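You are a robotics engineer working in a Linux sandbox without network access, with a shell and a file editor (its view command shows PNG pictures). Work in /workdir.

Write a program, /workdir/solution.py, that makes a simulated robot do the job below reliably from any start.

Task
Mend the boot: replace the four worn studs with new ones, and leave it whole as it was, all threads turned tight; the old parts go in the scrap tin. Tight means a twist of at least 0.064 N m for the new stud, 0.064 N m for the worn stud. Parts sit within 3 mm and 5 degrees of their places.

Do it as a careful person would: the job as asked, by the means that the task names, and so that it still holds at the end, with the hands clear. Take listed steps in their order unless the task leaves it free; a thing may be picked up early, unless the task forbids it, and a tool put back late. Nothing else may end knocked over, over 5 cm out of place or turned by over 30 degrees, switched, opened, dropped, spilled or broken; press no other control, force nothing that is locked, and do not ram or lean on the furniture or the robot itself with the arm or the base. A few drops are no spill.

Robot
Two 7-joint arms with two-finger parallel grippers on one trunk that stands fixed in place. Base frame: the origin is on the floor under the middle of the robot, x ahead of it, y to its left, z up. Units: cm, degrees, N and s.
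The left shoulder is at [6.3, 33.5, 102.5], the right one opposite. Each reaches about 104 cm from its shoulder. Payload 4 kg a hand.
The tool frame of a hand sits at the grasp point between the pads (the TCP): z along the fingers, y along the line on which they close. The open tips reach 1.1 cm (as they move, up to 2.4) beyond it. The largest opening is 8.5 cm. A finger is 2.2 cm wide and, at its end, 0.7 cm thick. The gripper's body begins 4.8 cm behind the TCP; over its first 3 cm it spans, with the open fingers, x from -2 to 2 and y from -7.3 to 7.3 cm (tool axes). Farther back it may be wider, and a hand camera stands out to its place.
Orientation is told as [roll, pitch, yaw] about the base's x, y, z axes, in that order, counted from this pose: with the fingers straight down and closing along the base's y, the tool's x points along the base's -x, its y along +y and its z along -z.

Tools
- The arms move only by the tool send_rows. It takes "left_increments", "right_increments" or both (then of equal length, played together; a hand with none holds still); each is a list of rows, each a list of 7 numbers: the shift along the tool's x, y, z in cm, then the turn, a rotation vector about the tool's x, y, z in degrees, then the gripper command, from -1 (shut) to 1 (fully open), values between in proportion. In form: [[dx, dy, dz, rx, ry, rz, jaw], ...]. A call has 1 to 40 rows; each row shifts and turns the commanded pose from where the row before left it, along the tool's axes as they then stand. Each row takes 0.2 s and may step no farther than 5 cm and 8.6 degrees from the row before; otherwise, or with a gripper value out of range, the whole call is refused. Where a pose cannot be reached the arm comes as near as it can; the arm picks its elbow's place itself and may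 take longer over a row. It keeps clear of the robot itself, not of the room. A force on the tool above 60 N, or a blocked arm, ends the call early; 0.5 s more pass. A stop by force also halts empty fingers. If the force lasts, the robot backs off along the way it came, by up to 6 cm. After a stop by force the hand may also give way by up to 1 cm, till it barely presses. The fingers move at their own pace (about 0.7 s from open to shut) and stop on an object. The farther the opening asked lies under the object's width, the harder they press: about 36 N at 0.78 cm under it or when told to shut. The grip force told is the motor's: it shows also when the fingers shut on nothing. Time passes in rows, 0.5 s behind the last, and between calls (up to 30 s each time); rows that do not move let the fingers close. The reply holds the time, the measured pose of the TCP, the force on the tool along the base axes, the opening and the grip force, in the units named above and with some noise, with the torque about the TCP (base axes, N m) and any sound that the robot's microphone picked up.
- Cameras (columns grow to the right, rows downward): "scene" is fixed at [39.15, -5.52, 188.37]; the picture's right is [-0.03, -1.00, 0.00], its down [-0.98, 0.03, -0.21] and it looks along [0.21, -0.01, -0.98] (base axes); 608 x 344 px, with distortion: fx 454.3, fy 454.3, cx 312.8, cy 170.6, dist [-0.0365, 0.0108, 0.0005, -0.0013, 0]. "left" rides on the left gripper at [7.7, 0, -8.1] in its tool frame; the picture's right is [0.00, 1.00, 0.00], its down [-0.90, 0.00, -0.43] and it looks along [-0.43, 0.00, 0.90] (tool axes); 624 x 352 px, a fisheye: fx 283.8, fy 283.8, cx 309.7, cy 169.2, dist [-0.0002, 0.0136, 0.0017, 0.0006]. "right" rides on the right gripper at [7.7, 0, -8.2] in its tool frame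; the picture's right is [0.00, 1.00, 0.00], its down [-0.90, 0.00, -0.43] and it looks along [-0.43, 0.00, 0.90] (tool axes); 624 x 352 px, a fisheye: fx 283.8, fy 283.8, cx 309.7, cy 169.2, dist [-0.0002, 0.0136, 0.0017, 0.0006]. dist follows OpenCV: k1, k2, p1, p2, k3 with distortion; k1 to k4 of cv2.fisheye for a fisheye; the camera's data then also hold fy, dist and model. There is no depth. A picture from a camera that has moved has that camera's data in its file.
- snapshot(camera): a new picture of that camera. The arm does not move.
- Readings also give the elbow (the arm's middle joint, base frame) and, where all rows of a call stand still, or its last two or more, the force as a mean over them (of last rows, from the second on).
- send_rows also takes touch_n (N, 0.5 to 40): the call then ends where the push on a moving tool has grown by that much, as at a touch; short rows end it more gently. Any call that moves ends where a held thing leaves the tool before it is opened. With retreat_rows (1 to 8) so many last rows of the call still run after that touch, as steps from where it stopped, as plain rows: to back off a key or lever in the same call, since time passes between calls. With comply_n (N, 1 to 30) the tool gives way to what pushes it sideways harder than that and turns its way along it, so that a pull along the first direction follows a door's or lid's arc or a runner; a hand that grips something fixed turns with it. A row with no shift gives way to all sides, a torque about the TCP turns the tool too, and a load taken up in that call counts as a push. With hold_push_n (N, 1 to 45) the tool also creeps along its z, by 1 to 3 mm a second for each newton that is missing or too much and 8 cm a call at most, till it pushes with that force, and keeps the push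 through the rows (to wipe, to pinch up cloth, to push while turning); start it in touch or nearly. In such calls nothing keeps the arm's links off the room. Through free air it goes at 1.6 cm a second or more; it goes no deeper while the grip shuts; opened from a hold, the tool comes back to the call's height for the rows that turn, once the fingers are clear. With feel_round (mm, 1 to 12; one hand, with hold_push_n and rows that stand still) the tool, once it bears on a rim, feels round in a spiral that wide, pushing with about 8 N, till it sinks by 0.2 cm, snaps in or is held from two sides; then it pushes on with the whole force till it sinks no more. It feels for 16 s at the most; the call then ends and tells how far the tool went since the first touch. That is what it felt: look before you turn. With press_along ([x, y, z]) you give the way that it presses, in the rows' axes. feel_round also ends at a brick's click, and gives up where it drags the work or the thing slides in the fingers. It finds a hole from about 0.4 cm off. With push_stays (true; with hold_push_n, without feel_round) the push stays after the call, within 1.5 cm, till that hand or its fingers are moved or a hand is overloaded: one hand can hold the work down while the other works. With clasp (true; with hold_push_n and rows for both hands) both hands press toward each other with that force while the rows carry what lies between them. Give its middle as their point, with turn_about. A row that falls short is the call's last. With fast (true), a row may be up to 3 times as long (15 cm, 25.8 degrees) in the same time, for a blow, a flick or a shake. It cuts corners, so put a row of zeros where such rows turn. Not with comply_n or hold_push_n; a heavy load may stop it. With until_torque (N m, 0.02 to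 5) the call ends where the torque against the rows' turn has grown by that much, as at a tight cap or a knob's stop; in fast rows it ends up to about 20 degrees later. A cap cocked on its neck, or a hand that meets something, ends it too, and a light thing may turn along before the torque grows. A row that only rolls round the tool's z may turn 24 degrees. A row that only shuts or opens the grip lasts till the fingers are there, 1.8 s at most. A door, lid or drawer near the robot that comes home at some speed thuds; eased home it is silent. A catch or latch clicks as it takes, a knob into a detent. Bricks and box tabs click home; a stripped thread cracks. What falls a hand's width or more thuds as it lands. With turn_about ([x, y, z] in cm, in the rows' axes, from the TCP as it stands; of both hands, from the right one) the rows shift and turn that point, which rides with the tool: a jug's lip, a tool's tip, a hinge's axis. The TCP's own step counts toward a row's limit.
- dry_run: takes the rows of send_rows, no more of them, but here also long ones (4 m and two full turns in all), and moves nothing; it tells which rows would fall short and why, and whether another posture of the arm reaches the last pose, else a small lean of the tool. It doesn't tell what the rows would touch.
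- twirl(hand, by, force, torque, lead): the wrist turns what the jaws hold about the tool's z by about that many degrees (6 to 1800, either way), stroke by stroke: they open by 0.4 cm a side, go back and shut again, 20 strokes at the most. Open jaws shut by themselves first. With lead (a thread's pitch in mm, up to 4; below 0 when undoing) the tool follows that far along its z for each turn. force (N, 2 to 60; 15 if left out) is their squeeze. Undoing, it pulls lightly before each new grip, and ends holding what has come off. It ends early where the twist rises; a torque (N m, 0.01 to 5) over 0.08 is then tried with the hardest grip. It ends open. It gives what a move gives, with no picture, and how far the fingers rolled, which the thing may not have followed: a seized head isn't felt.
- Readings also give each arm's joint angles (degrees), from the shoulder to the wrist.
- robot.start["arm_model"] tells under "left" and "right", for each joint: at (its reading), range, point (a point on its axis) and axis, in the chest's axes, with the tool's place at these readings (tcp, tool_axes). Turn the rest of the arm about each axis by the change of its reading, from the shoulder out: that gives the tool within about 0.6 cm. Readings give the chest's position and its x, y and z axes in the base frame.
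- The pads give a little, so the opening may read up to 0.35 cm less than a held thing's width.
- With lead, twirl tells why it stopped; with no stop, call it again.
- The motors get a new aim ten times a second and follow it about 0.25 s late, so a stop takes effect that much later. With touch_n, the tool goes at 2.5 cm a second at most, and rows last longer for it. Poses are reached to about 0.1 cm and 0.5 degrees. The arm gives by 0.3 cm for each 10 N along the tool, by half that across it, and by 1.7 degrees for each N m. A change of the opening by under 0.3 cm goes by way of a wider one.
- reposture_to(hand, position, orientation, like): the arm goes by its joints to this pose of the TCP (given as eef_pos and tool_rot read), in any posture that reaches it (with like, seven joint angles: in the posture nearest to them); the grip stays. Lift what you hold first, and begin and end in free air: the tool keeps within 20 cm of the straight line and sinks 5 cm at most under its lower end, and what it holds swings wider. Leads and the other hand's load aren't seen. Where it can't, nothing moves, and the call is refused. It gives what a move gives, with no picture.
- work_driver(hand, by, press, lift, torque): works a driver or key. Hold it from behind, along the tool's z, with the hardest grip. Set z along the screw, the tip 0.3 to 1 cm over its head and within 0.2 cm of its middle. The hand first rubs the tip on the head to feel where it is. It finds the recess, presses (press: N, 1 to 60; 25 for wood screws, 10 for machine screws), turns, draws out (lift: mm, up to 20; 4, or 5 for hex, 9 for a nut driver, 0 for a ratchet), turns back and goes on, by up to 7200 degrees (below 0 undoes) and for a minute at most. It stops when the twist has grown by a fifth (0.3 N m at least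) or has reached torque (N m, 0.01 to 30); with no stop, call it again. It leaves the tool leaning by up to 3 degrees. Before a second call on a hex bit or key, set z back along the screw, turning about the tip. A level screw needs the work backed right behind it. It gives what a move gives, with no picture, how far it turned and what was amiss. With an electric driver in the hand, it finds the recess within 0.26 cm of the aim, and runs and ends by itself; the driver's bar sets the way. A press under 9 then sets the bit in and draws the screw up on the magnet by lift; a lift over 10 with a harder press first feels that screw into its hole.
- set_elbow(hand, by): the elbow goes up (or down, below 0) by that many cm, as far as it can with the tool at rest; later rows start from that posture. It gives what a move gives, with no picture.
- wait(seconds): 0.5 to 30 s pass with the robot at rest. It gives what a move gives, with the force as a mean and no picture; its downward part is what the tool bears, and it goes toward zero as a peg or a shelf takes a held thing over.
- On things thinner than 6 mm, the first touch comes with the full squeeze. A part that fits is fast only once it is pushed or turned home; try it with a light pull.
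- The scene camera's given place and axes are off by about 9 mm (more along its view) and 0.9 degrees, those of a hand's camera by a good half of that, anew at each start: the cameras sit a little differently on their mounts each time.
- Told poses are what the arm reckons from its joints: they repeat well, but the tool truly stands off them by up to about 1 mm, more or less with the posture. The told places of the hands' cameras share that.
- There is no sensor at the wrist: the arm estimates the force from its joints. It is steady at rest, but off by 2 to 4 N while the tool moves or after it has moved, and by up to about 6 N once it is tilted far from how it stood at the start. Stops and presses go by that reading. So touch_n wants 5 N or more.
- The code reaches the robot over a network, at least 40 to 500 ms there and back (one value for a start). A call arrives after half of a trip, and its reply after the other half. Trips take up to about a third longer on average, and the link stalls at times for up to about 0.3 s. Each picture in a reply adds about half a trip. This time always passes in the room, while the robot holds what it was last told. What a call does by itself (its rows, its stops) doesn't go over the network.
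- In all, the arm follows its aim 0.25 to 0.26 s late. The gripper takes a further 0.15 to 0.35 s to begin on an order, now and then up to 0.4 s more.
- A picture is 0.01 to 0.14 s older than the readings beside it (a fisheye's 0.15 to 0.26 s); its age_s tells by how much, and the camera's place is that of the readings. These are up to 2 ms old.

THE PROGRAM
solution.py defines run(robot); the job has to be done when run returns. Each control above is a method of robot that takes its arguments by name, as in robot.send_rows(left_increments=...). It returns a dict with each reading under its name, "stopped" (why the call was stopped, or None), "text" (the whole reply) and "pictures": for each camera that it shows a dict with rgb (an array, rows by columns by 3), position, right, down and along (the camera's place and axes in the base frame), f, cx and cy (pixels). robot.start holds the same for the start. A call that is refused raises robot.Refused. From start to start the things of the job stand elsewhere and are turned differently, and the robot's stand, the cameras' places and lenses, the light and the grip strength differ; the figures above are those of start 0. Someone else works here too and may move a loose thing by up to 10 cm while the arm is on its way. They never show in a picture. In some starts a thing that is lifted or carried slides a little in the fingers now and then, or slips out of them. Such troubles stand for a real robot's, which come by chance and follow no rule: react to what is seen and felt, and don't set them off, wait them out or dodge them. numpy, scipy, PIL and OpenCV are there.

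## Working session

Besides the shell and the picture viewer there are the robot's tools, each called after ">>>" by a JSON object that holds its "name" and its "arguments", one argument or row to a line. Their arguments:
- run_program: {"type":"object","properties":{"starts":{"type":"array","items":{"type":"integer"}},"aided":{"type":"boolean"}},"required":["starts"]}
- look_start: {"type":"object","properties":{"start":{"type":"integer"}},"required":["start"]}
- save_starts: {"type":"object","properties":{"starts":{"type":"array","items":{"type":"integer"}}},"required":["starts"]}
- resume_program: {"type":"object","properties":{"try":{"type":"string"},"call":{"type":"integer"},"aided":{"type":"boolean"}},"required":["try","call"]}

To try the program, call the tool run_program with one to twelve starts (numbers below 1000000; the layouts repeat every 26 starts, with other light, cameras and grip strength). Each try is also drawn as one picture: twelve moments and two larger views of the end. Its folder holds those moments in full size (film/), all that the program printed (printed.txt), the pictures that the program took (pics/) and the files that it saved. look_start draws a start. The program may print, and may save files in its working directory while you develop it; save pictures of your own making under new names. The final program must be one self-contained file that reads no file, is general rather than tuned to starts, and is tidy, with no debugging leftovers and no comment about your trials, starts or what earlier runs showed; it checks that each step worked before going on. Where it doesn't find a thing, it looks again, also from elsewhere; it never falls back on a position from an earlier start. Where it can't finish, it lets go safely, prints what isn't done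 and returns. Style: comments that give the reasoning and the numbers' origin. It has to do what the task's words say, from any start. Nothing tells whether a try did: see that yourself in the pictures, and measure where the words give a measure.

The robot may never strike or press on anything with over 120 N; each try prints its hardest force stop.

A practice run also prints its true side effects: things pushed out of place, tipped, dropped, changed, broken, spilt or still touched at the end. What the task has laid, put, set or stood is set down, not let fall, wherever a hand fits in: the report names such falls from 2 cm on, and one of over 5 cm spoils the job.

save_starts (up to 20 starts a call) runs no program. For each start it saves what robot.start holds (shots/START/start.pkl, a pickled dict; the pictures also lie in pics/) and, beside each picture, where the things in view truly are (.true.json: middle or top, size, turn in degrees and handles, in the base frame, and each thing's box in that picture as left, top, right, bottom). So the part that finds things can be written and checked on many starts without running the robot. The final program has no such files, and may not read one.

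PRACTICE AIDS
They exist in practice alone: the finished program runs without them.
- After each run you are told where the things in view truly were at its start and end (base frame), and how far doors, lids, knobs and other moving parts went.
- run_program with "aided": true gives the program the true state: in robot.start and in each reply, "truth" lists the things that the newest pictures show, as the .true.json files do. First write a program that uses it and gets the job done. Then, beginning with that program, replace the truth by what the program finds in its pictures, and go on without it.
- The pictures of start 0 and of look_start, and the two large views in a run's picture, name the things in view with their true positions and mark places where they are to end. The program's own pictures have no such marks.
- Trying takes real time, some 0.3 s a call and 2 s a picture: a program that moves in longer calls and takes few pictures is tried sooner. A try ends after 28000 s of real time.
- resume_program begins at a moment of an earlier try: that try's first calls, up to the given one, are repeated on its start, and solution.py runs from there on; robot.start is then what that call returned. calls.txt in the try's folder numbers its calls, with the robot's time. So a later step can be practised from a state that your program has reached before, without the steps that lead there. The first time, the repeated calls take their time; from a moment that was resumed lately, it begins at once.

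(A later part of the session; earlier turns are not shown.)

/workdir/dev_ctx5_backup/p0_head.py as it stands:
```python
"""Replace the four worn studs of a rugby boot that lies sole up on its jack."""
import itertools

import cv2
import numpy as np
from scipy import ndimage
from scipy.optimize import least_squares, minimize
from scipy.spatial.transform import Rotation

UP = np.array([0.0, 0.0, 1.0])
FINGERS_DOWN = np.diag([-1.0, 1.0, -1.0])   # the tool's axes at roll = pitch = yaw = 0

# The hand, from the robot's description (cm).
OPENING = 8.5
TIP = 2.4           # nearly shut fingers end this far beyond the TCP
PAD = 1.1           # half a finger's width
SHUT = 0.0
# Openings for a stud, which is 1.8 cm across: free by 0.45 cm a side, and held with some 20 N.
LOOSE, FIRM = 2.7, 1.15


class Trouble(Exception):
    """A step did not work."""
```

```bash
cd /workdir; echo == 30;  grep -v '^#' runs/015_start30/log.txt | awk '/^twirled 40/{n++} n>=2' | grep -v '^turned [12][0-9][0-9][0-9]\|^slipped' | head -44 | cut -c1-200
```

```text
== 30
twirled 40  rolled: 1.0 strokes: 2 stopped: the twist at the wrist rose to the torque asked for [('new ', [69.8, -13.1, 91.4], -22.0, 0)] [([67.0, -10.7, 85.9], -92.0, 0)]
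survey 8 2.4/0.04@-9,-12 2.3/0.06@21,-11 0.9/0.04@7,-4 0.6/0.05@-4,-17 0.6/0.04@38,-16 0.6/0.04@41,-16 0.6/0.05@2,-8 0.6/0.04@7,-0 0.6/0.04@34,-16 True True True
seen [54.959, -7.05, 76.055] 0.0 0.0 [0.81] []
TROUBLE Trouble('no loose stud is there') ('inspect<fetch', 1091.1, 452)
survey 8 2.9/0.04@-4,-11 2.2/0.06@21,-11 0.9/0.04@7,-4 0.7/0.05@-4,-17 0.7/0.04@42,-16 0.6/0.04@7,-0 0.6/0.04@38,-16 0.6/0.05@2,-8 0.5/0.04@34,-16 True True True
seen [56.671, -12.67, 75.964] 105.0 109.428 [0.08] [('new ', [56.5, -12.3, 75.8], 162.0, 107)]
seen [56.663, -12.676, 75.964] 105.0 108.544 [0.08] [('new ', [56.5, -12.3, 75.8], 162.0, 107)]
pick right [-3.257, -10.398] 57.0 0 0.106 36.0 False 0.337
rested [33.0, -3.0]
seen [64.241, -48.879, 76.002] 36.0 18.126 [0.34] [('new ', [64.2, -48.9, 76.2], -151.0, 35)]
seen [64.212, -48.975, 76.002] 36.0 14.301 [0.35] [('new ', [64.2, -48.9, 76.2], -151.0, 35)]
pick right [33.015, -2.722] -18.0 0 0.45 0.0 False 2.0
rested [33.0, -3.0]
seen [64.464, -48.465, 76.002] 36.0 51.205 [0.26] [('new ', [64.3, -48.2, 76.2], 65.0, 35)]
seen [64.617, -48.377, 76.055] 0.0 0.0 [0.49] [('new ', [64.3, -48.2, 76.2], 65.0, 35)]
seen [64.667, -48.411, 76.055] 0.0 0.0 [0.51] [('new ', [64.3, -48.2, 76.2], 65.0, 35)]
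pick right [32.45, -2.269] 0.0 0 0.3 0.0 True 2.0
seat 2 [-0.2, 0.171, 0.0] [([67.0, -10.7, 85.9], -92.0, 0)]
held [-0.272, -0.121] 0.306 [-0.376, -0.118, -4.361] 0.289 true [-0.28, 0.03, 0.11, 21] 1.76
placed [0.033, -0.038, 0.725] [-1.7, 1.1, 4.1] [('new ', [64.4, -18.8, 91.9], -150.0, 21)] [([67.0, -10.7, 85.9], -92.0, 0)]
turned 240 [('new ', [63.3, -20.6, 90.8], 3.0, 107)] [([67.1, -10.6, 85.9], -92.0, 0)]
TROUBLE Fitting the near toe stud Trouble('there is no stud between the fingers') ('check_held<close<drive<fit<persist', 1329.7, 554)
seat 2 [-0.116, 0.279, 0.0] [([67.1, -10.6, 85.9], -92.0, 0)]
survey 8 2.4/0.06@21,-11 1.8/0.00@6,-2^ 0.9/0.04@7,-4 0.7/0.05@-4,-17 0.6/0.04@38,-16 0.6/0.04@7,-0 0.6/0.04@41,-16 0.6/0.05@2,-8 0.6/0.05@-19,-17 True True True
seen [64.309, -21.658, 91.364] 105.0 -66.19 [0.3] [('new ', [64.2, -21.7, 90.7], 12.0, 108)]
seen [64.301, -21.656, 91.364] 105.0 -72.379 [0.42] [('new ', [64.2, -21.7, 90.7], 12.0, 108)]
pick right [5.696, -2.728] -69.0 0 0.299 -36.0 False 2.0
TROUBLE Trouble('there is no stud between the fingers') ('check_held<close<pick<fetch', 1394.0, 591)
survey 8 2.2/0.06@21,-11 1.8/0.00@6,-2^ 0.8/0.04@7,-4 0.6/0.04@-4,-17 0.6/0.04@7,-0 0.6/0.04@38,-16 0.6/0.05@-20,-3 0.6/0.04@42,-16 0.6/0.06@-19,-17 True True True
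seen [56.489, -37.118, 76.055] 0.0 0.0 [0.26] [('new ', [56.3, -37.0, 76.3], 41.0, 0)]
pick right [21.186, -10.486] 0.0 0 0.3 0.0 True 2.0
seat 2 [-0.117, 0.285, 0.0] [([67.0, -10.6, 85.9], -92.0, 0)]
held [-0.367, -0.07] 0.201 [-0.204, -0.063, 8.509] 0.174 true [-0.21, 0.02, -0.09, 3] 1.76
placed [0.047, 0.009, 0.675] [-2.1, 0.4, 5.3] [('new ', [64.5, -18.6, 92.0], 179.0, 3)] [([67.0, -10.6, 85.9], -92.0, 0)]
turned 240 [('new ', [64.4, -21.4, 90.7], 13.0, 108), ('new ', [64.3, -18.3, 91.9], -60.0, 0)] [([67.1, -10.4, 85.9], -91.0, 0)]
turned 480 [('new ', [64.2, -18.6, 91.9], 60.0, 0)] [([67.0, -10.8, 85.9], -91.0, 0)]
twirled 600  rolled: 250.0 strokes: 5 stopped: the twist at the wrist rose to the torque asked for [('new ', [64.3, -18.9, 91.5], 169.0, 0)] [([67.1, -11.0, 85.9], -91.0, 0)]
twirled 40  rolled: 1.0 strokes: 2 stopped: the twist at the wrist rose to the torque asked for [('new ', [64.1, -18.7, 91.5], 169.0, 0)] [([67.0, -10.9, 85.9], -92.0, 0)]
survey 8 1.8/0.00@7,-2^ 0.9/0.04@7,-4 0.6/0.04@-4,-17 0.6/0.04@38,-16 0.6/0.04@41,-16 0.6/0.04@7,-0 0.6/0.05@2,-8 0.5/-0.09@-10,15 0.5/0.05@-19,-17 True True True
seen [64.715, -22.413, 91.364] 105.0 -75.602 [0.3] [('new ', [64.4, -22.5, 90.6], 4.0, 109)]
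seen [64.615, -22.416, 91.364] 105.0 -79.261 [0.41] [('new ', [64.4, -22.5, 90.6], 4.0, 109)]
pick right [6.455, -2.411] -69.0 0 0.299 -36.0 False 1.495
TROUBLE Trouble('there is no stud between the fingers') ('check_held<close<pick<fetch', 1672.8, 710)
survey 8 1.8/0.00@7,-2^ 1.8/0.00@-13,3^ 0.8/0.05@7,-4 0.6/0.05@-4,-17 0.6/0.04@7,-0 0.6/0.05@2,-8 0.6/0.04@38,-16 0.6/0.05@-20,-3 0.6/0.04@41,-16 True True True
```

```bash
cd /workdir && ls && ls dev && wc -l dev/p*.py solution.py
```

```text
dev
dev_ctx5_backup
montage.py
pics
runs
shots
solution.py
start0
view
base.py
build.sh
cal0.py
cal1.py
crops.py
dbg.py
e1.py
e10.py
e11.py
e2.py
e3.py
e4.py
e5.py
e6.py
e7.py
e8.py
e9.py
lay.py
lay2.py
lib.py
mont.py
p0_head.py
p1_geo.py
p2_arm.py
p3_see.py
p4_stud.py
p5_bench.py
p6_plan.py
p7_job.py
t1.py
t_ex.py
t_follow.py
t_plan.py
t_prof.py
t_sur.py
t_sur2.py
    27 dev/p0_head.py
   131 dev/p1_geo.py
   186 dev/p2_arm.py
   138 dev/p3_see.py
   165 dev/p4_stud.py
   271 dev/p5_bench.py
   211 dev/p6_plan.py
   619 dev/p7_job.py
  1788 solution.py
  3536 total
```

```bash
cd /workdir && cat dev/p0_head.py dev/p1_geo.py dev/p2_arm.py
```

```text
"""Replace the four worn studs of a rugby boot that lies sole up on its jack."""
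import functools
import heapq
import itertools

import cv2
import numpy as np
from scipy import ndimage
from scipy.optimize import least_squares, minimize
from scipy.spatial.transform import Rotation

UP = np.array([0.0, 0.0, 1.0])
FINGERS_DOWN = np.diag([-1.0, 1.0, -1.0])   # the tool's axes at roll = pitch = yaw = 0

# The hand, from the robot's description (cm).
OPENING = 8.5
TIP = 2.4           # nearly shut fingers end this far beyond the TCP
PAD = 1.1           # half a finger's width
FINGER = 0.75       # its thickness at the end
# Openings for a stud, which is 1.8 cm across: free by 0.45 cm a side, and held with some 20 N.
LOOSE, FIRM = 2.7, 1.15


class Trouble(Exception):
    """A step did not work."""


# ---------------------------------------------------------------- geometry

def unit(v):
    return v / (np.linalg.norm(v) + 1e-12)


def flat(v):
    return np.array([v[0], v[1], 0.0])


def turn(axis, degrees):
    return Rotation.from_rotvec(unit(np.asarray(axis, float)) * np.radians(degrees)).as_matrix()


def heading(degrees):
    return np.array([np.cos(np.radians(degrees)), np.sin(np.radians(degrees)), 0.0])


def bearing(v):
    return np.degrees(np.arctan2(v[1], v[0]))


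def wrap(degrees):
    return (degrees + 180) % 360 - 180


def angle_between(a, b):
    return np.degrees(np.arctan2(np.linalg.norm(np.cross(a, b)), a @ b))


def swing(a, b):
    """The least turn that takes direction a to direction b."""
    return turn(np.cross(a, b), angle_between(a, b))


def tool_axes(yaw, lean=0.0, sideways=0.0):
    """Fingers down, the camera on the side opposite to heading(yaw); the wrist leans toward that heading."""
    return Rotation.from_euler("xyz", [sideways, lean, yaw], degrees=True).as_matrix() @ FINGERS_DOWN


def yaw_of(axes):
    return bearing(-(swing(axes[:, 2], -UP) @ axes[:, 0]))


class View:
    """A picture with its lens and its place in the base frame."""

    def __init__(self, picture):
        self.rgb = picture["rgb"].astype(np.float32)
        self.focal = np.array([picture["f"], picture.get("fy", picture["f"])])
        self.middle = np.array([picture["cx"], picture["cy"]])
        self.dist = np.array(picture.get("dist", np.zeros(5)), float)
        self.fisheye = picture.get("model") == "fisheye"
        told = np.column_stack([picture["right"], picture["down"], picture["along"]])
        self.told_axes = Rotation.from_matrix(told).as_matrix()
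        self.told_place = np.array(picture["position"], float)
        self.correct(np.zeros(6))
        self.hidden = np.zeros(self.rgb.shape[:2], np.uint8)

    def correct(self, mount):
        """Apply the error of the camera's mount: a shift (cm) and a turn (rad) in the camera's own axes."""
        self.place = self.told_place + self.told_axes @ mount[:3]
        self.axes = self.told_axes @ Rotation.from_rotvec(mount[3:]).as_matrix()
        return self

    def pixels(self, points):
        q = (np.asarray(points, float) - self.place) @ self.axes
        k = self.dist
        if self.fisheye:
            r = np.hypot(q[..., 0], q[..., 1]) + 1e-9
            a = np.arctan2(r, q[..., 2])
            a2 = a * a
            xy = q[..., :2] * (a * (1 + a2 * (k[0] + a2 * (k[1] + a2 * (k[2] + a2 * k[3])))) / r)[..., None]
        else:
            depth = np.maximum(q[..., 2], 1e-3)
            x, y = q[..., 0] / depth, q[..., 1] / depth
            r2 = np.minimum(x * x + y * y, 1.5)
            g = 1 + r2 * (k[0] + r2 * (k[1] + r2 * k[4]))
            xy = np.stack([x * g + 2 * k[2] * x * y + k[3] * (r2 + 2 * x * x),
                           y * g + k[2] * (r2 + 2 * y * y) + 2 * k[3] * x * y], -1)
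        return xy * self.focal + self.middle

    def rays(self, pixels):
        pixels = np.asarray(pixels, float)
        xy = ((pixels - self.middle) / self.focal).reshape(-1, 1, 2)
        if self.fisheye:
            xy = cv2.fisheye.undistortPoints(xy, np.eye(3), self.dist[:4])
        else:
            xy = cv2.undistortPoints(xy, np.eye(3), self.dist)
        rays = np.column_stack([xy[:, 0], np.ones(len(xy))]) @ self.axes.T
        rays /= np.linalg.norm(rays, axis=1, keepdims=True)
        return rays.reshape(pixels.shape[:-1] + (3,))

    def on_level(self, pixels, z):
        rays = self.rays(pixels)
        return self.place + rays * ((z - self.place[2]) / np.minimum(rays[..., 2:], -1e-3))

    def scale(self, point):
        """Pixels for each cm at that point."""
        return self.focal[0] / np.linalg.norm(point - self.place)

    def inside(self, pixels, margin=0):
        rows, columns = self.rgb.shape[:2]
        u, v = pixels[..., 0], pixels[..., 1]
        within = (u >= margin) & (u < columns - margin) & (v >= margin) & (v < rows - margin)
        # The fisheye's image circle ends a little over 1.1 focal lengths from the middle.
        return within & (np.linalg.norm(pixels - self.middle, axis=-1) < 1.08 * self.focal[0] - margin)

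    def shows(self, pixels, margin=0):
        """Whether these pixels show the room, not the rim of the picture or the camera's own hand."""
        within = self.inside(pixels, margin + 1)
        u, v = np.moveaxis(np.where(within[..., None], np.round(pixels), 0).astype(int), -1, 0)
        return within & (self.hidden[v, u] == 0)

    def taken_by(self, tip, tool, width):
        """Note the hand's pose and blank out its fingers."""
        self.tip, self.tool = tip, tool
        # The fingers draw back as they open, along an arc.
        end = tip - tool[:, 2] * 1.3 * (max(width - 1.5, 0) / 7) ** 2
        self.hidden[:] = 0
        for side in (-1, 1):
            # Half width in x, reach outward and distance from the end, of the pad and of the links behind it.
            for parts in (((1.2, 0.85, -0.1), (1.2, 1.3, 3.8)), ((1.6, 3.2, 3.3), (2.1, 5.0, 8.0))):
                corners = [end + tool @ [sx * x, side * (width / 2 + y), -back]
                           for x, out, back in parts for sx in (-1, 1) for y in (-0.08, out)]
                cv2.fillConvexPoly(self.hidden, cv2.convexHull(np.round(self.pixels(corners)).astype(np.int32)), 1)
        body = [tip + tool @ [x, y, -back] for x in (-2.1, 2.1) for y in (-4, 4) for back in (7.0, 9.0)]
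        cv2.fillConvexPoly(self.hidden, cv2.convexHull(np.round(self.pixels(body)).astype(np.int32)), 1)
        return self




# ---------------------------------------------------------------- one arm

class Arm:
    """Moves one hand. Places are those of the middle between the fingertips."""

    def __init__(self, robot, hand):
        self.robot, self.hand = robot, hand
        self.side = 1 if hand == "right" else -1
        self.reading = robot.start
        self.mount = np.zeros(6)
        self.seats = None       # where this arm's own camera and joints put the four seats
        model = robot.start["arm_model"][hand]
        joints = np.array(model["point"])
        chest = np.array(robot.start["chest position"]), np.array(robot.start["chest axes"])
        self.shoulder = chest[0] + np.append(joints[0, :2], joints[1, 2]) @ chest[1]
        self.upper_arm = np.linalg.norm(joints[3] - joints[1])
        self.forearm = np.linalg.norm(joints[5] - joints[3])
        self.hand_length = np.linalg.norm(model["tcp"] - joints[5]) + TIP
        # 1.3 cm short of full stretch the elbow is still bent by some 20 degrees and the arm tracks well.
        self.reach = self.upper_arm + self.forearm - 1.3
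        self.opening = OPENING
        self.take_aim()

    def read(self, name):
        return self.reading[f"{self.hand}_{name}"]

    @property
    def axes(self):
        return Rotation.from_euler("xyz", self.read("tool_rot"), degrees=True).as_matrix() @ FINGERS_DOWN

    @property
    def tip(self):
        return np.array(self.read("eef_pos")) + TIP * self.axes[:, 2]

    @property
    def width(self):
        return self.read("gripper_width")

    def take_aim(self):
        """Rows add to the commanded pose, which is not told: at rest it is taken to be the measured one."""
        self.aim = self.tip, self.axes

    def call(self, control, **arguments):
        self.reading = getattr(self.robot, control)(**arguments)
        return self.reading["stopped"]

    # -- what the arm can reach

    def joints_for(self, tip, axes):
        """Joint angles for that pose with the elbow straight up, and how far the wrist is from the shoulder."""
        to_wrist = tip - self.hand_length * axes[:, 2] - self.shoulder
        far = np.linalg.norm(to_wrist)
        a, b, c = self.upper_arm, self.forearm, min(far, self.upper_arm + self.forearm - 0.01)
        lift = np.degrees(np.arccos(np.clip((a * a + c * c - b * b) / (2 * a * c), -1, 1)))
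        bend = np.degrees(np.arccos(np.clip((c * c - a * a - b * b) / (2 * a * b), -1, 1)))
        slope = angle_between(UP, to_wrist) - lift
        hinge = heading(bearing(to_wrist) + 90)
        forearm = turn(hinge, slope + bend) @ UP
        wrist_hinge = unit(np.cross(forearm, axes[:, 2]))
        twist = np.degrees(np.arctan2(np.cross(hinge, wrist_hinge) @ forearm, hinge @ wrist_hinge))
        roll = np.degrees(np.arctan2(np.cross(-wrist_hinge, axes[:, 1]) @ axes[:, 2], -wrist_hinge @ axes[:, 1]))
        return np.array([self.side * bearing(to_wrist), slope, 0.0, bend, -self.side * twist,
                         angle_between(forearm, axes[:, 2]), -self.side * roll]), far

    def reaches(self, tip, axes):
        q, far = self.joints_for(tip, axes)
        return far <= self.reach + 0.01 and q[3] < 138 and abs(q[4]) < 100 and 20 < q[5] < 113 and abs(q[6]) < 155

    def leaned_to_reach(self, tip, axes):
        """These axes, with the wrist leaned toward the shoulder as far as the arm needs to get there."""
        hinge = np.cross(tip - self.shoulder, UP)
        for _ in range(60):
            short = np.linalg.norm(tip - self.hand_length * axes[:, 2] - self.shoulder) - self.reach
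            if short < 0.005:
                break
            axes = turn(hinge, min(2.0, np.degrees(short / self.hand_length))) @ axes
        return axes

    def facing(self, tip, roll=0.0):
        """The yaw that leaves the last joint at this reading; at 0 the camera is on the far side."""
        return bearing(tip - self.shoulder) + 180 + self.side * roll

    def unwound(self, tip, axes, near=0.0):
        """The yaw of a pose, counted so that going from one to another never crosses the last joint's stop."""
        roll = near + wrap(self.side * (yaw_of(axes) - self.facing(tip)) - near)
        return self.facing(tip, roll)

    # -- moving

    def send(self, poses, opening=None, rest=0, **options):
        """One row for each pose, and `rest` rows that stand still. Returns why the arm stopped early, or None."""
        if opening is not None:
            self.opening = opening
        jaw = float(np.clip(2 * self.opening / OPENING - 1, -1, 1))
        poses = list(poses)
        poses += [poses[-1] if poses else self.aim] * rest
        for first in range(0, len(poses), 40):
            rows = []
            for tip, axes in poses[first:first + 40]:
                old_tip, old_axes = self.aim
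                shift = old_axes.T @ (tip - TIP * axes[:, 2] - old_tip + TIP * old_axes[:, 2])
                spin = Rotation.from_matrix(old_axes.T @ axes).as_rotvec(degrees=True)
                rows.append([round(float(v), 5) for v in (*shift, *spin, jaw)])
                self.aim = tip, axes
            stopped = self.call("send_rows", **{f"{self.hand}_increments": rows}, **options)
            if stopped:
                self.take_aim()
                return stopped
        return None

    def line(self, tip, axes, step=4.0, start=None):
        """Poses along a straight line, the yaw and the lean changing evenly, each of them within reach."""
        tip0, axes0 = start or self.aim
        yaw0 = self.unwound(tip0, axes0, 0.0 if start else self.read("joint angles")[6])
        yaw1 = self.unwound(tip, axes)
        # A row may turn 8.6 degrees and shift the TCP 5 cm.
        count = max(1, np.linalg.norm(tip - tip0) / step,
                    np.hypot(yaw1 - yaw0, angle_between(axes0[:, 2], axes[:, 2])) / 8.0)
        while True:
            poses = []
            for t in np.linspace(0, 1, int(np.ceil(count)) + 1)[1:]:
                along = unit((1 - t) * axes0[:, 2] + t * axes[:, 2])
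                at = (1 - t) * tip0 + t * tip
                poses.append((at, self.leaned_to_reach(at, swing(-UP, along) @ tool_axes(yaw0 + t * (yaw1 - yaw0)))))
            chain = [axes0] + [a for _, a in poses]
            if all(Rotation.from_matrix(a.T @ b).magnitude() < np.radians(8.5) for a, b in zip(chain, chain[1:])):
                return poses
            if count > 400:
                raise Trouble(f"the {self.hand} arm finds no smooth way")
            count = count * 1.15 + 0.5

    def through(self, poses, step=4.0, start=None):
        """Straight lines from one of these poses to the next."""
        rows = []
        for tip, axes in poses:
            rows += self.line(tip, axes, step, rows[-1] if rows else start)
        return rows

    def follow(self, poses, opening=None, rest=0, gently=False):
        """Go through these poses; gently is for the last centimetres, where something may be in the way."""
        # The force reading wanders by up to 6 N. At 1.5 cm/s a stop comes some 12 N late.
        guard = {"touch_n": 12} if gently else {}
        stopped = self.send(self.through(poses, 0.3 if gently else 4.0), opening, rest, **guard)
        if stopped or np.linalg.norm(self.tip - poses[-1][0]) > 0.8:
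            self.take_aim()
            raise Trouble(f"the {self.hand} hand did not get there ({stopped or 'out of reach'})")
        if rest:
            self.trim()

    def go(self, tip, axes, opening=None, rest=0, gently=False):
        self.follow([(tip, axes)], opening, rest, gently)

    def trim(self):
        """At rest and touching nothing: the commanded pose creeps, so draw the aim toward the measured pose.

        Only halfway, since the joints stick and a single pose is itself off by up to 0.1 cm.
        """
        tip, axes = self.aim
        error = Rotation.from_matrix(self.axes @ axes.T).as_rotvec()
        self.aim = (tip + self.tip) / 2, Rotation.from_rotvec(error / 2).as_matrix() @ axes

    def settle(self, tip, axes, opening=None, gently=False):
        """Go there, and take out what the pose that is then measured is off by."""
        self.go(tip, axes, opening, 2, gently)
        for _ in range(3):
            if np.linalg.norm(self.tip - tip) < 0.06 and Rotation.from_matrix(self.axes.T @ axes).magnitude() < 0.01:
                break
            self.send([(tip, axes)], rest=2)
            self.trim()

    def grip(self, opening):
        return self.send([], opening, rest=1)

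    def reposture(self, tip, axes):
        """Go there by the joints and end with the elbow up."""
        angles = Rotation.from_matrix(axes @ FINGERS_DOWN).as_euler("xyz", degrees=True)
        stopped = self.call("reposture_to", hand=self.hand, position=(tip - TIP * axes[:, 2]).tolist(),
                            orientation=angles.tolist(), like=self.joints_for(tip, axes)[0].tolist())
        self.take_aim()
        return stopped

    def look(self):
        view = View(self.robot.snapshot(camera=self.hand)["pictures"][self.hand]).correct(self.mount)
        return view.taken_by(self.tip, self.axes, self.width)
```

```bash
cd /workdir && cat dev/p3_see.py dev/p4_stud.py
```

```text
# ---------------------------------------------------------------- seeing the boot

RING = np.array([heading(a) for a in range(0, 360, 10)])
# Outlines as (radius, height over the seat): a worn stud, and the brass rim of an empty socket.
WORN = [(0.85, 0.0), (0.85, 0.8), (0.7, 1.07)]
SOCKET = [(0.47, 0.0)]


def warmth(rgb):
    """About -0.3 on the blue sole, 0 on grey and steel, +0.25 on brown, brass and wood, whatever the light."""
    return (rgb[..., 0] - rgb[..., 2]) / (rgb.sum(-1) + 20)


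def is_blue(rgb):
    return (warmth(rgb) < -0.14) & (rgb[..., 2] > 1.18 * rgb[..., 1])


def is_green(rgb):
    return rgb[..., 1] - np.maximum(rgb[..., 0], rgb[..., 2]) > 0.09 * (rgb.sum(-1) + 20)


def is_wood(rgb):
    return (warmth(rgb) > 0.13) & (rgb[..., 0] > rgb[..., 1]) & (rgb[..., 1] > 0.62 * rgb[..., 0])


def is_brown(rgb):
    return (warmth(rgb) > 0.1) & (rgb[..., 0] > 1.15 * rgb[..., 1])


def soles_in(view, level):
    """The middles of the blue patches that are large enough to be the sole or a good part of it."""
    count, labels, stats, middles = cv2.connectedComponentsWithStats(is_blue(view.rgb).astype(np.uint8))
    found = []
    for i in np.flatnonzero(stats[1:, 4] > 300) + 1:
        rows, columns = np.nonzero(labels == i)
        points = view.on_level(np.column_stack([columns, rows])[::5], level)
        area = cv2.contourArea(cv2.convexHull(points[:, :2].astype(np.float32)))
        # The whole sole covers some 250 square cm.
        if 70 < area < 450:
            found.append((abs(area - 250), points.mean(0)))
    return found


def outline_middle(view, seat, profile):
    """The middle (u, v) and the mean radius of the patch that a turned shape covers in the picture."""
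    uv = view.pixels(np.vstack([RING * r + z * UP for r, z in profile]) + seat)
    x, y = uv[cv2.convexHull(uv.astype(np.float32), returnPoints=False)[:, 0]].T
    x1, y1 = np.roll(x, -1), np.roll(y, -1)
    cross = x * y1 - x1 * y
    return np.array([(x + x1) @ cross / (3 * cross.sum()), (y + y1) @ cross / (3 * cross.sum()),
                     np.sqrt(abs(cross.sum()) / 2 / np.pi)])


def brown_spots(view):
    """Middle and mean radius of each brown or brass patch that has blue all round it."""
    warm = warmth(view.rgb)
    count, labels, stats, _ = cv2.connectedComponentsWithStats((warm > 0).astype(np.uint8))
    spots = []
    for i in np.flatnonzero((stats[:, 4] > 30) & (stats[:, 4] < 3000)):
        patch = ndimage.binary_fill_holes(labels == i).astype(np.uint8)
        near, core = cv2.dilate(patch, np.ones((7, 7))), cv2.erode(patch, np.ones((3, 3)))
        round_it, brown = warm[cv2.dilate(patch, np.ones((11, 11))) > near], np.percentile(warm[patch > 0], 65)
        if np.mean(round_it < -0.08) < 0.97 or brown < 0.08:
            continue
        share = (warm - np.median(round_it)) / (brown - np.median(round_it))
        m = cv2.moments(np.maximum(np.clip((share - 0.4) / 0.2, 0, 1) * near, core).astype(np.float32))
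        spot = np.array([m["m10"] / m["m00"], m["m01"] / m["m00"], np.sqrt(m["m00"] / np.pi)])
        if view.inside(spot[:2], spot[2] + 4):
            spots.append(spot)
    return spots


def seats_in(view, level, profile):
    """The seats, at this height, of all things with that outline which the picture shows on the sole."""
    seats = []
    for spot in brown_spots(view):
        seat = view.on_level(spot[:2], level)
        for _ in range(3):
            due = outline_middle(view, seat, profile)
            seat = seat + view.on_level(spot[:2], level) - view.on_level(due[:2], level)
        if 0.72 < spot[2] / due[2] < 1.3:
            seats.append(seat)
    return seats


def calibrate(views, seats):
    """Fit the camera's mount and the worn studs' seats to pictures from several poses.

    Returns the mount, the seats and the mean miss in pixels.
    """
    sightings = []
    for view in views:
        spots = brown_spots(view)
        for i, seat in enumerate(seats):
            due = outline_middle(view, seat, WORN)
            sightings += [(view, i, spot) for spot in spots
                          if np.linalg.norm(spot[:2] - due[:2]) < 2.4 * view.scale(seat) and 0.7 < spot[2] / due[2] < 1.3]

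    def moved(x):
        return seats + np.column_stack([x[7:].reshape(-1, 2), np.full(len(seats), x[6])])

    def misses(x):
        at = moved(x)
        seen = [outline_middle(view.correct(x[:6]), at[i], WORN)[:2] - spot[:2] for view, i, spot in sightings]
        # The mount is off by about 0.5 cm and 0.01 rad, against 0.25 px of noise in a spot's middle.
        return np.concatenate(seen + [x[:3] * 0.5, x[3:6] * 25, x[6:] * 0.02])

    fit = least_squares(misses, np.zeros(7 + 2 * len(seats)), loss="soft_l1", f_scale=0.5,
                        x_scale=[1] * 3 + [0.05] * 3 + [1] * (1 + 2 * len(seats)))
    enough = min(sum(i == k for _, i, _ in sightings) for k in range(len(seats))) >= 3
    return fit.x[:6], moved(fit.x), np.abs(fit.fun[:2 * len(sightings)]).mean() if enough else np.inf


def sample(view, points):
    """The colours that the picture shows at a grid of points, and where it shows them at all."""
    pixels = view.pixels(points).astype(np.float32)
    rgb = cv2.remap(view.rgb, pixels[..., 0], pixels[..., 1], cv2.INTER_LINEAR, borderMode=cv2.BORDER_REPLICATE)
    return rgb, view.shows(pixels)


def boot_follows(before, after, seat):
    """The share of the hand's lift between two pictures by which the sole beside the stud came along."""
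    toward, sideways = unit(flat(before.tool[:, 0])), unit(flat(before.tool[:, 1]))
    x, y = np.meshgrid(np.arange(0.85, 2.4, 0.04), np.arange(-1.6, 1.6, 0.04))
    points = seat - 0.15 * UP + x[..., None] * toward + y[..., None] * sideways
    was, shown = sample(before, points)
    shown &= is_blue(was)

    def detail(rgb):
        return (cv2.GaussianBlur(rgb, (0, 0), 1) - cv2.GaussianBlur(rgb, (0, 0), 7))[shown]

    shares = np.linspace(-0.3, 1.3, 17)
    changes = [np.abs(detail(sample(after, points + k * (after.tip - before.tip))[0]) - detail(was)).sum() for k in shares]
    return shares[np.argmin(changes)]




# ---------------------------------------------------------------- seeing a new stud

# A new stud as (radius, height over the foot of its stem): stem, fluted collar, cone, blunt end.
NEW = [(0.0, 0.0), (0.25, 0.0), (0.25, 0.6), (0.88, 0.6), (0.88, 1.47), (0.82, 1.47), (0.51, 2.6), (0.0, 2.6)]
COLLAR = 1.05       # the middle of the collar, where the pads take it: a stud's place is that of this point
# The tilts at which it can rest: on its stem, on stem and collar, on its side, on its blunt end.
UPRIGHT, SLANTED, LYING, HEADSTAND = 0.0, 36.0, 105.0, 180.0


def rest_height(tilt):
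    """How high the collar's middle is over a surface that the stud touches at this tilt."""
    return max((COLLAR - z) * np.cos(np.radians(tilt)) + r * abs(np.sin(np.radians(tilt))) for r, z in NEW)


def pointing(toward, tilt):
    return turn(heading(toward + 90), tilt) @ UP


class Patch:
    """The pixels round a stud, and how well a stud in a given pose accounts for them.

    Bright steel shows whatever it mirrors, so only its shape is taken as known: each face gets
    a brightness that changes freely round the axis, fitted together with a smooth background.
    """

    def __init__(self, view, place, reach=2.2):
        self.view = view
        half = int(reach * view.scale(place)) + 2
        corner = np.round(view.pixels(place)).astype(int) - half
        self.size = 2 * half + 1
        fine = (np.arange(2 * self.size) - 0.5) / 2
        self.rays = view.rays(np.stack(np.meshgrid(fine, fine), -1) + corner).reshape(-1, 3).astype(np.float32)
        grid = np.stack(np.meshgrid(np.arange(self.size), np.arange(self.size)), -1)
        self.used = view.shows(grid + corner) & (np.linalg.norm(grid - half, axis=-1) <= half)
        u, v = (grid + corner)[self.used].T
        # The weakest colour channel: steel is bright in it, the blue sole and the wood are not.
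        self.seen = np.sqrt(view.rgb[v, u].min(-1))
        x, y = ((grid[self.used] - half) / half).T
        self.ground = np.column_stack([x * 0 + 1, x, y, x * x, x * y, y * y])
        self.plain = self.left_over(self.ground)

    def left_over(self, basis):
        normal = basis.T @ basis + np.diag([1e-6] * 6 + [0.3] * (basis.shape[1] - 6))
        return self.seen - basis @ np.linalg.solve(normal, basis.T @ self.seen)

    def faces(self, middle, axis):
        """Cast the rays: which of them meet the stud, on which face, and where in the stud's own axes."""
        toward = self.view.place - middle
        across = unit(np.cross(axis, toward) + 1e-6)
        frame = np.column_stack([np.cross(across, axis), across, axis])
        o, d = toward @ frame + COLLAR * UP, self.rays @ frame
        near = np.flatnonzero((d @ (o - 1.3 * UP)) ** 2 > (o - 1.3 * UP) @ (o - 1.3 * UP) - 1.45 ** 2)
        d = d[near]
        nearest, face = np.full(len(d), 1e3), np.full(len(d), -1)
        dd, od = d[:, 0] ** 2 + d[:, 1] ** 2, o[0] * d[:, 0]
        for i, ((r0, z0), (r1, z1)) in enumerate(zip(NEW, NEW[1:])):
            if z1 == z0:
                t = (z0 - o[2]) / (d[:, 2] + 1e-9)
                hit = o[0] ** 2 + 2 * od * t + dd * t * t < max(r0, r1) ** 2
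            else:
                slope = (r1 - r0) / (z1 - z0)
                r = r0 + slope * (o[2] - z0)
                a, b, c = dd - (slope * d[:, 2]) ** 2, od - r * slope * d[:, 2], o[0] ** 2 - r * r
                t = (-b - np.sqrt(np.abs(b * b - a * c))) / (a + 1e-12)
                hit = (b * b > a * c) & (np.abs(o[2] + t * d[:, 2] - (z0 + z1) / 2) < (z1 - z0) / 2)
            hit &= t < nearest
            nearest[hit], face[hit] = t[hit], i
        hit = face >= 0
        return near[hit], face[hit], o + d[hit] * nearest[hit, None]

    def misfit(self, middle, axis):
        """What is left of the pixels after the best shading of a stud in this pose."""
        rays, face, at = self.faces(middle, axis)
        round_axis = np.degrees(np.arctan2(at[:, 1], at[:, 0]))

        def bands(marks):
            return [np.interp(round_axis, marks, one, period=360) for one in np.eye(len(marks))]

        cone, collar, end = (face == 4) | (face == 5), face == 3, face == 6
        shades = [cone * s for s in bands([-150, -100, -65, -40, -20, 0, 20, 40, 65, 100, 150]) + [at[:, 2] - 2]]
        shades += [collar * s for s in bands([-80, -50, -25, 0, 25, 50, 80])]
        shades += [end, end * at[:, 0], end * at[:, 1], face == 2, face < 2]
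        fine = np.zeros((len(self.rays), len(shades)), np.float32)
        fine[rays] = np.stack(shades, -1)
        layers = cv2.resize(fine.reshape(2 * self.size, 2 * self.size, -1), None, fx=0.5, fy=0.5,
                            interpolation=cv2.INTER_AREA)
        return self.left_over(np.hstack([self.ground, cv2.GaussianBlur(layers, (5, 5), 0.7)[self.used]]))


def descend(misses, x, steps, rounds=8):
    """Gauss-Newton with slopes taken over whole steps, since a drawn outline moves pixel by pixel."""
    x, steps = np.array(x, float), np.diag(steps)
    now = misses(x)
    for _ in range(rounds):
        slopes = np.column_stack([(misses(x + s) - misses(x - s)) / 2 for s in steps])
        move = np.clip(np.linalg.lstsq(slopes, -now, rcond=None)[0], -4, 4) @ steps
        tried = [(misses(x + k * move), k) for k in (0.5, 1, 2)]
        best, k = min(tried, key=lambda t: t[0] @ t[0])
        if best @ best > 0.998 * (now @ now):
            break
        x, now = x + k * move, best
    return x, now @ now


class Stud:
    """A loose stud: the middle of its collar, the heading and tilt of its cone, and the level that it rests on."""

    def __init__(self, place, level, toward=0.0, tilt=UPRIGHT, doubt=0.0, worn=False):
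        self.middle = flat(place) + (level + rest_height(tilt)) * UP
        self.level, self.toward, self.tilt, self.doubt, self.worn = level, toward, tilt, doubt, worn

    def agrees_with(self, other):
        return (self.tilt == other.tilt and np.linalg.norm(self.middle - other.middle) < 0.6
                and (self.tilt in (UPRIGHT, HEADSTAND) or abs(wrap(self.toward - other.toward)) < 12))


def examine(views, place, level):
    """The pose of the new stud that these views show near this place.

    Its doubt is the largest share of a picture that the pose leaves unexplained.
    """
    place = flat(place) + (level + 1.6) * UP
    views = [view for view in views if view.shows(view.pixels(place), 8)]
    if not views:
        raise Trouble("the stud is out of sight")
    patches = [Patch(view, place - 0.4 * UP) for view in views]

    def pose(x):
        return np.array([x[0], x[1], level + rest_height(x[3])]), pointing(x[2], x[3])

    def misses(x):
        return np.concatenate([patch.misfit(*pose(x)) for patch in patches])

    def first_guess(toward, tilt):
        # The place is that of the brightest part: the end of a stud that stands, the middle of one that lies.
        ahead = 0.9 + 0.5 * np.cos(np.radians(min(tilt, 180 - tilt) * 2)) if tilt < 150 else -0.6
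        bright = np.mean([view.on_level(view.pixels(place), level + rest_height(tilt) + ahead * np.cos(np.radians(tilt)))
                          for view in views], axis=0)
        return np.array([*(bright - ahead * pointing(toward, tilt))[:2], toward, tilt])

    def best_nearby(x, step):
        shifted = [x + [step * i, step * j, 0, 0] for i in (-1, 0, 1) for j in (-1, 0, 1)]
        return min(((np.sum(misses(x) ** 2), x) for x in shifted), key=lambda t: t[0])

    x = first_guess(0, UPRIGHT)
    for step in (0.6, 0.4, 0.2):
        x = best_nearby(x, step)[1]
    xy, left = descend(lambda xy: misses([*xy, 0, UPRIGHT]), x[:2], [0.05, 0.05])
    best = np.array([*xy, 0, UPRIGHT])
    # A tilted pose has two more ways to fit, so it has to fit clearly better.
    least = 0.8 * left
    for tilt, headings, tries in ((SLANTED, 8, 2), (LYING, 8, 3), (HEADSTAND, 1, 1)):
        guesses = [best_nearby(first_guess(360 * i / headings, tilt), 0.35) for i in range(headings)]
        for _, x in sorted(guesses, key=lambda t: t[0])[:tries]:
            x, cost = descend(misses, x, [0.06, 0.06, 4, 4])
            if cost < least and abs(x[3]) > 20:
                best, least = x, cost
    doubt = max(np.sum(patch.misfit(*pose(best)) ** 2) / np.sum(patch.plain ** 2) for patch in patches)
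    if best[3] not in (UPRIGHT, HEADSTAND):
        # The fitted tilt is off by up to 5 degrees; the resting tilts are known better than that.
        toward, tilt = bearing(pointing(*best[2:])), angle_between(pointing(*best[2:]), UP)
        best = [*best[:2], toward, min((SLANTED, LYING, HEADSTAND), key=lambda rest: abs(rest - tilt))]
    return Stud(best, level, best[2], best[3], doubt)
```

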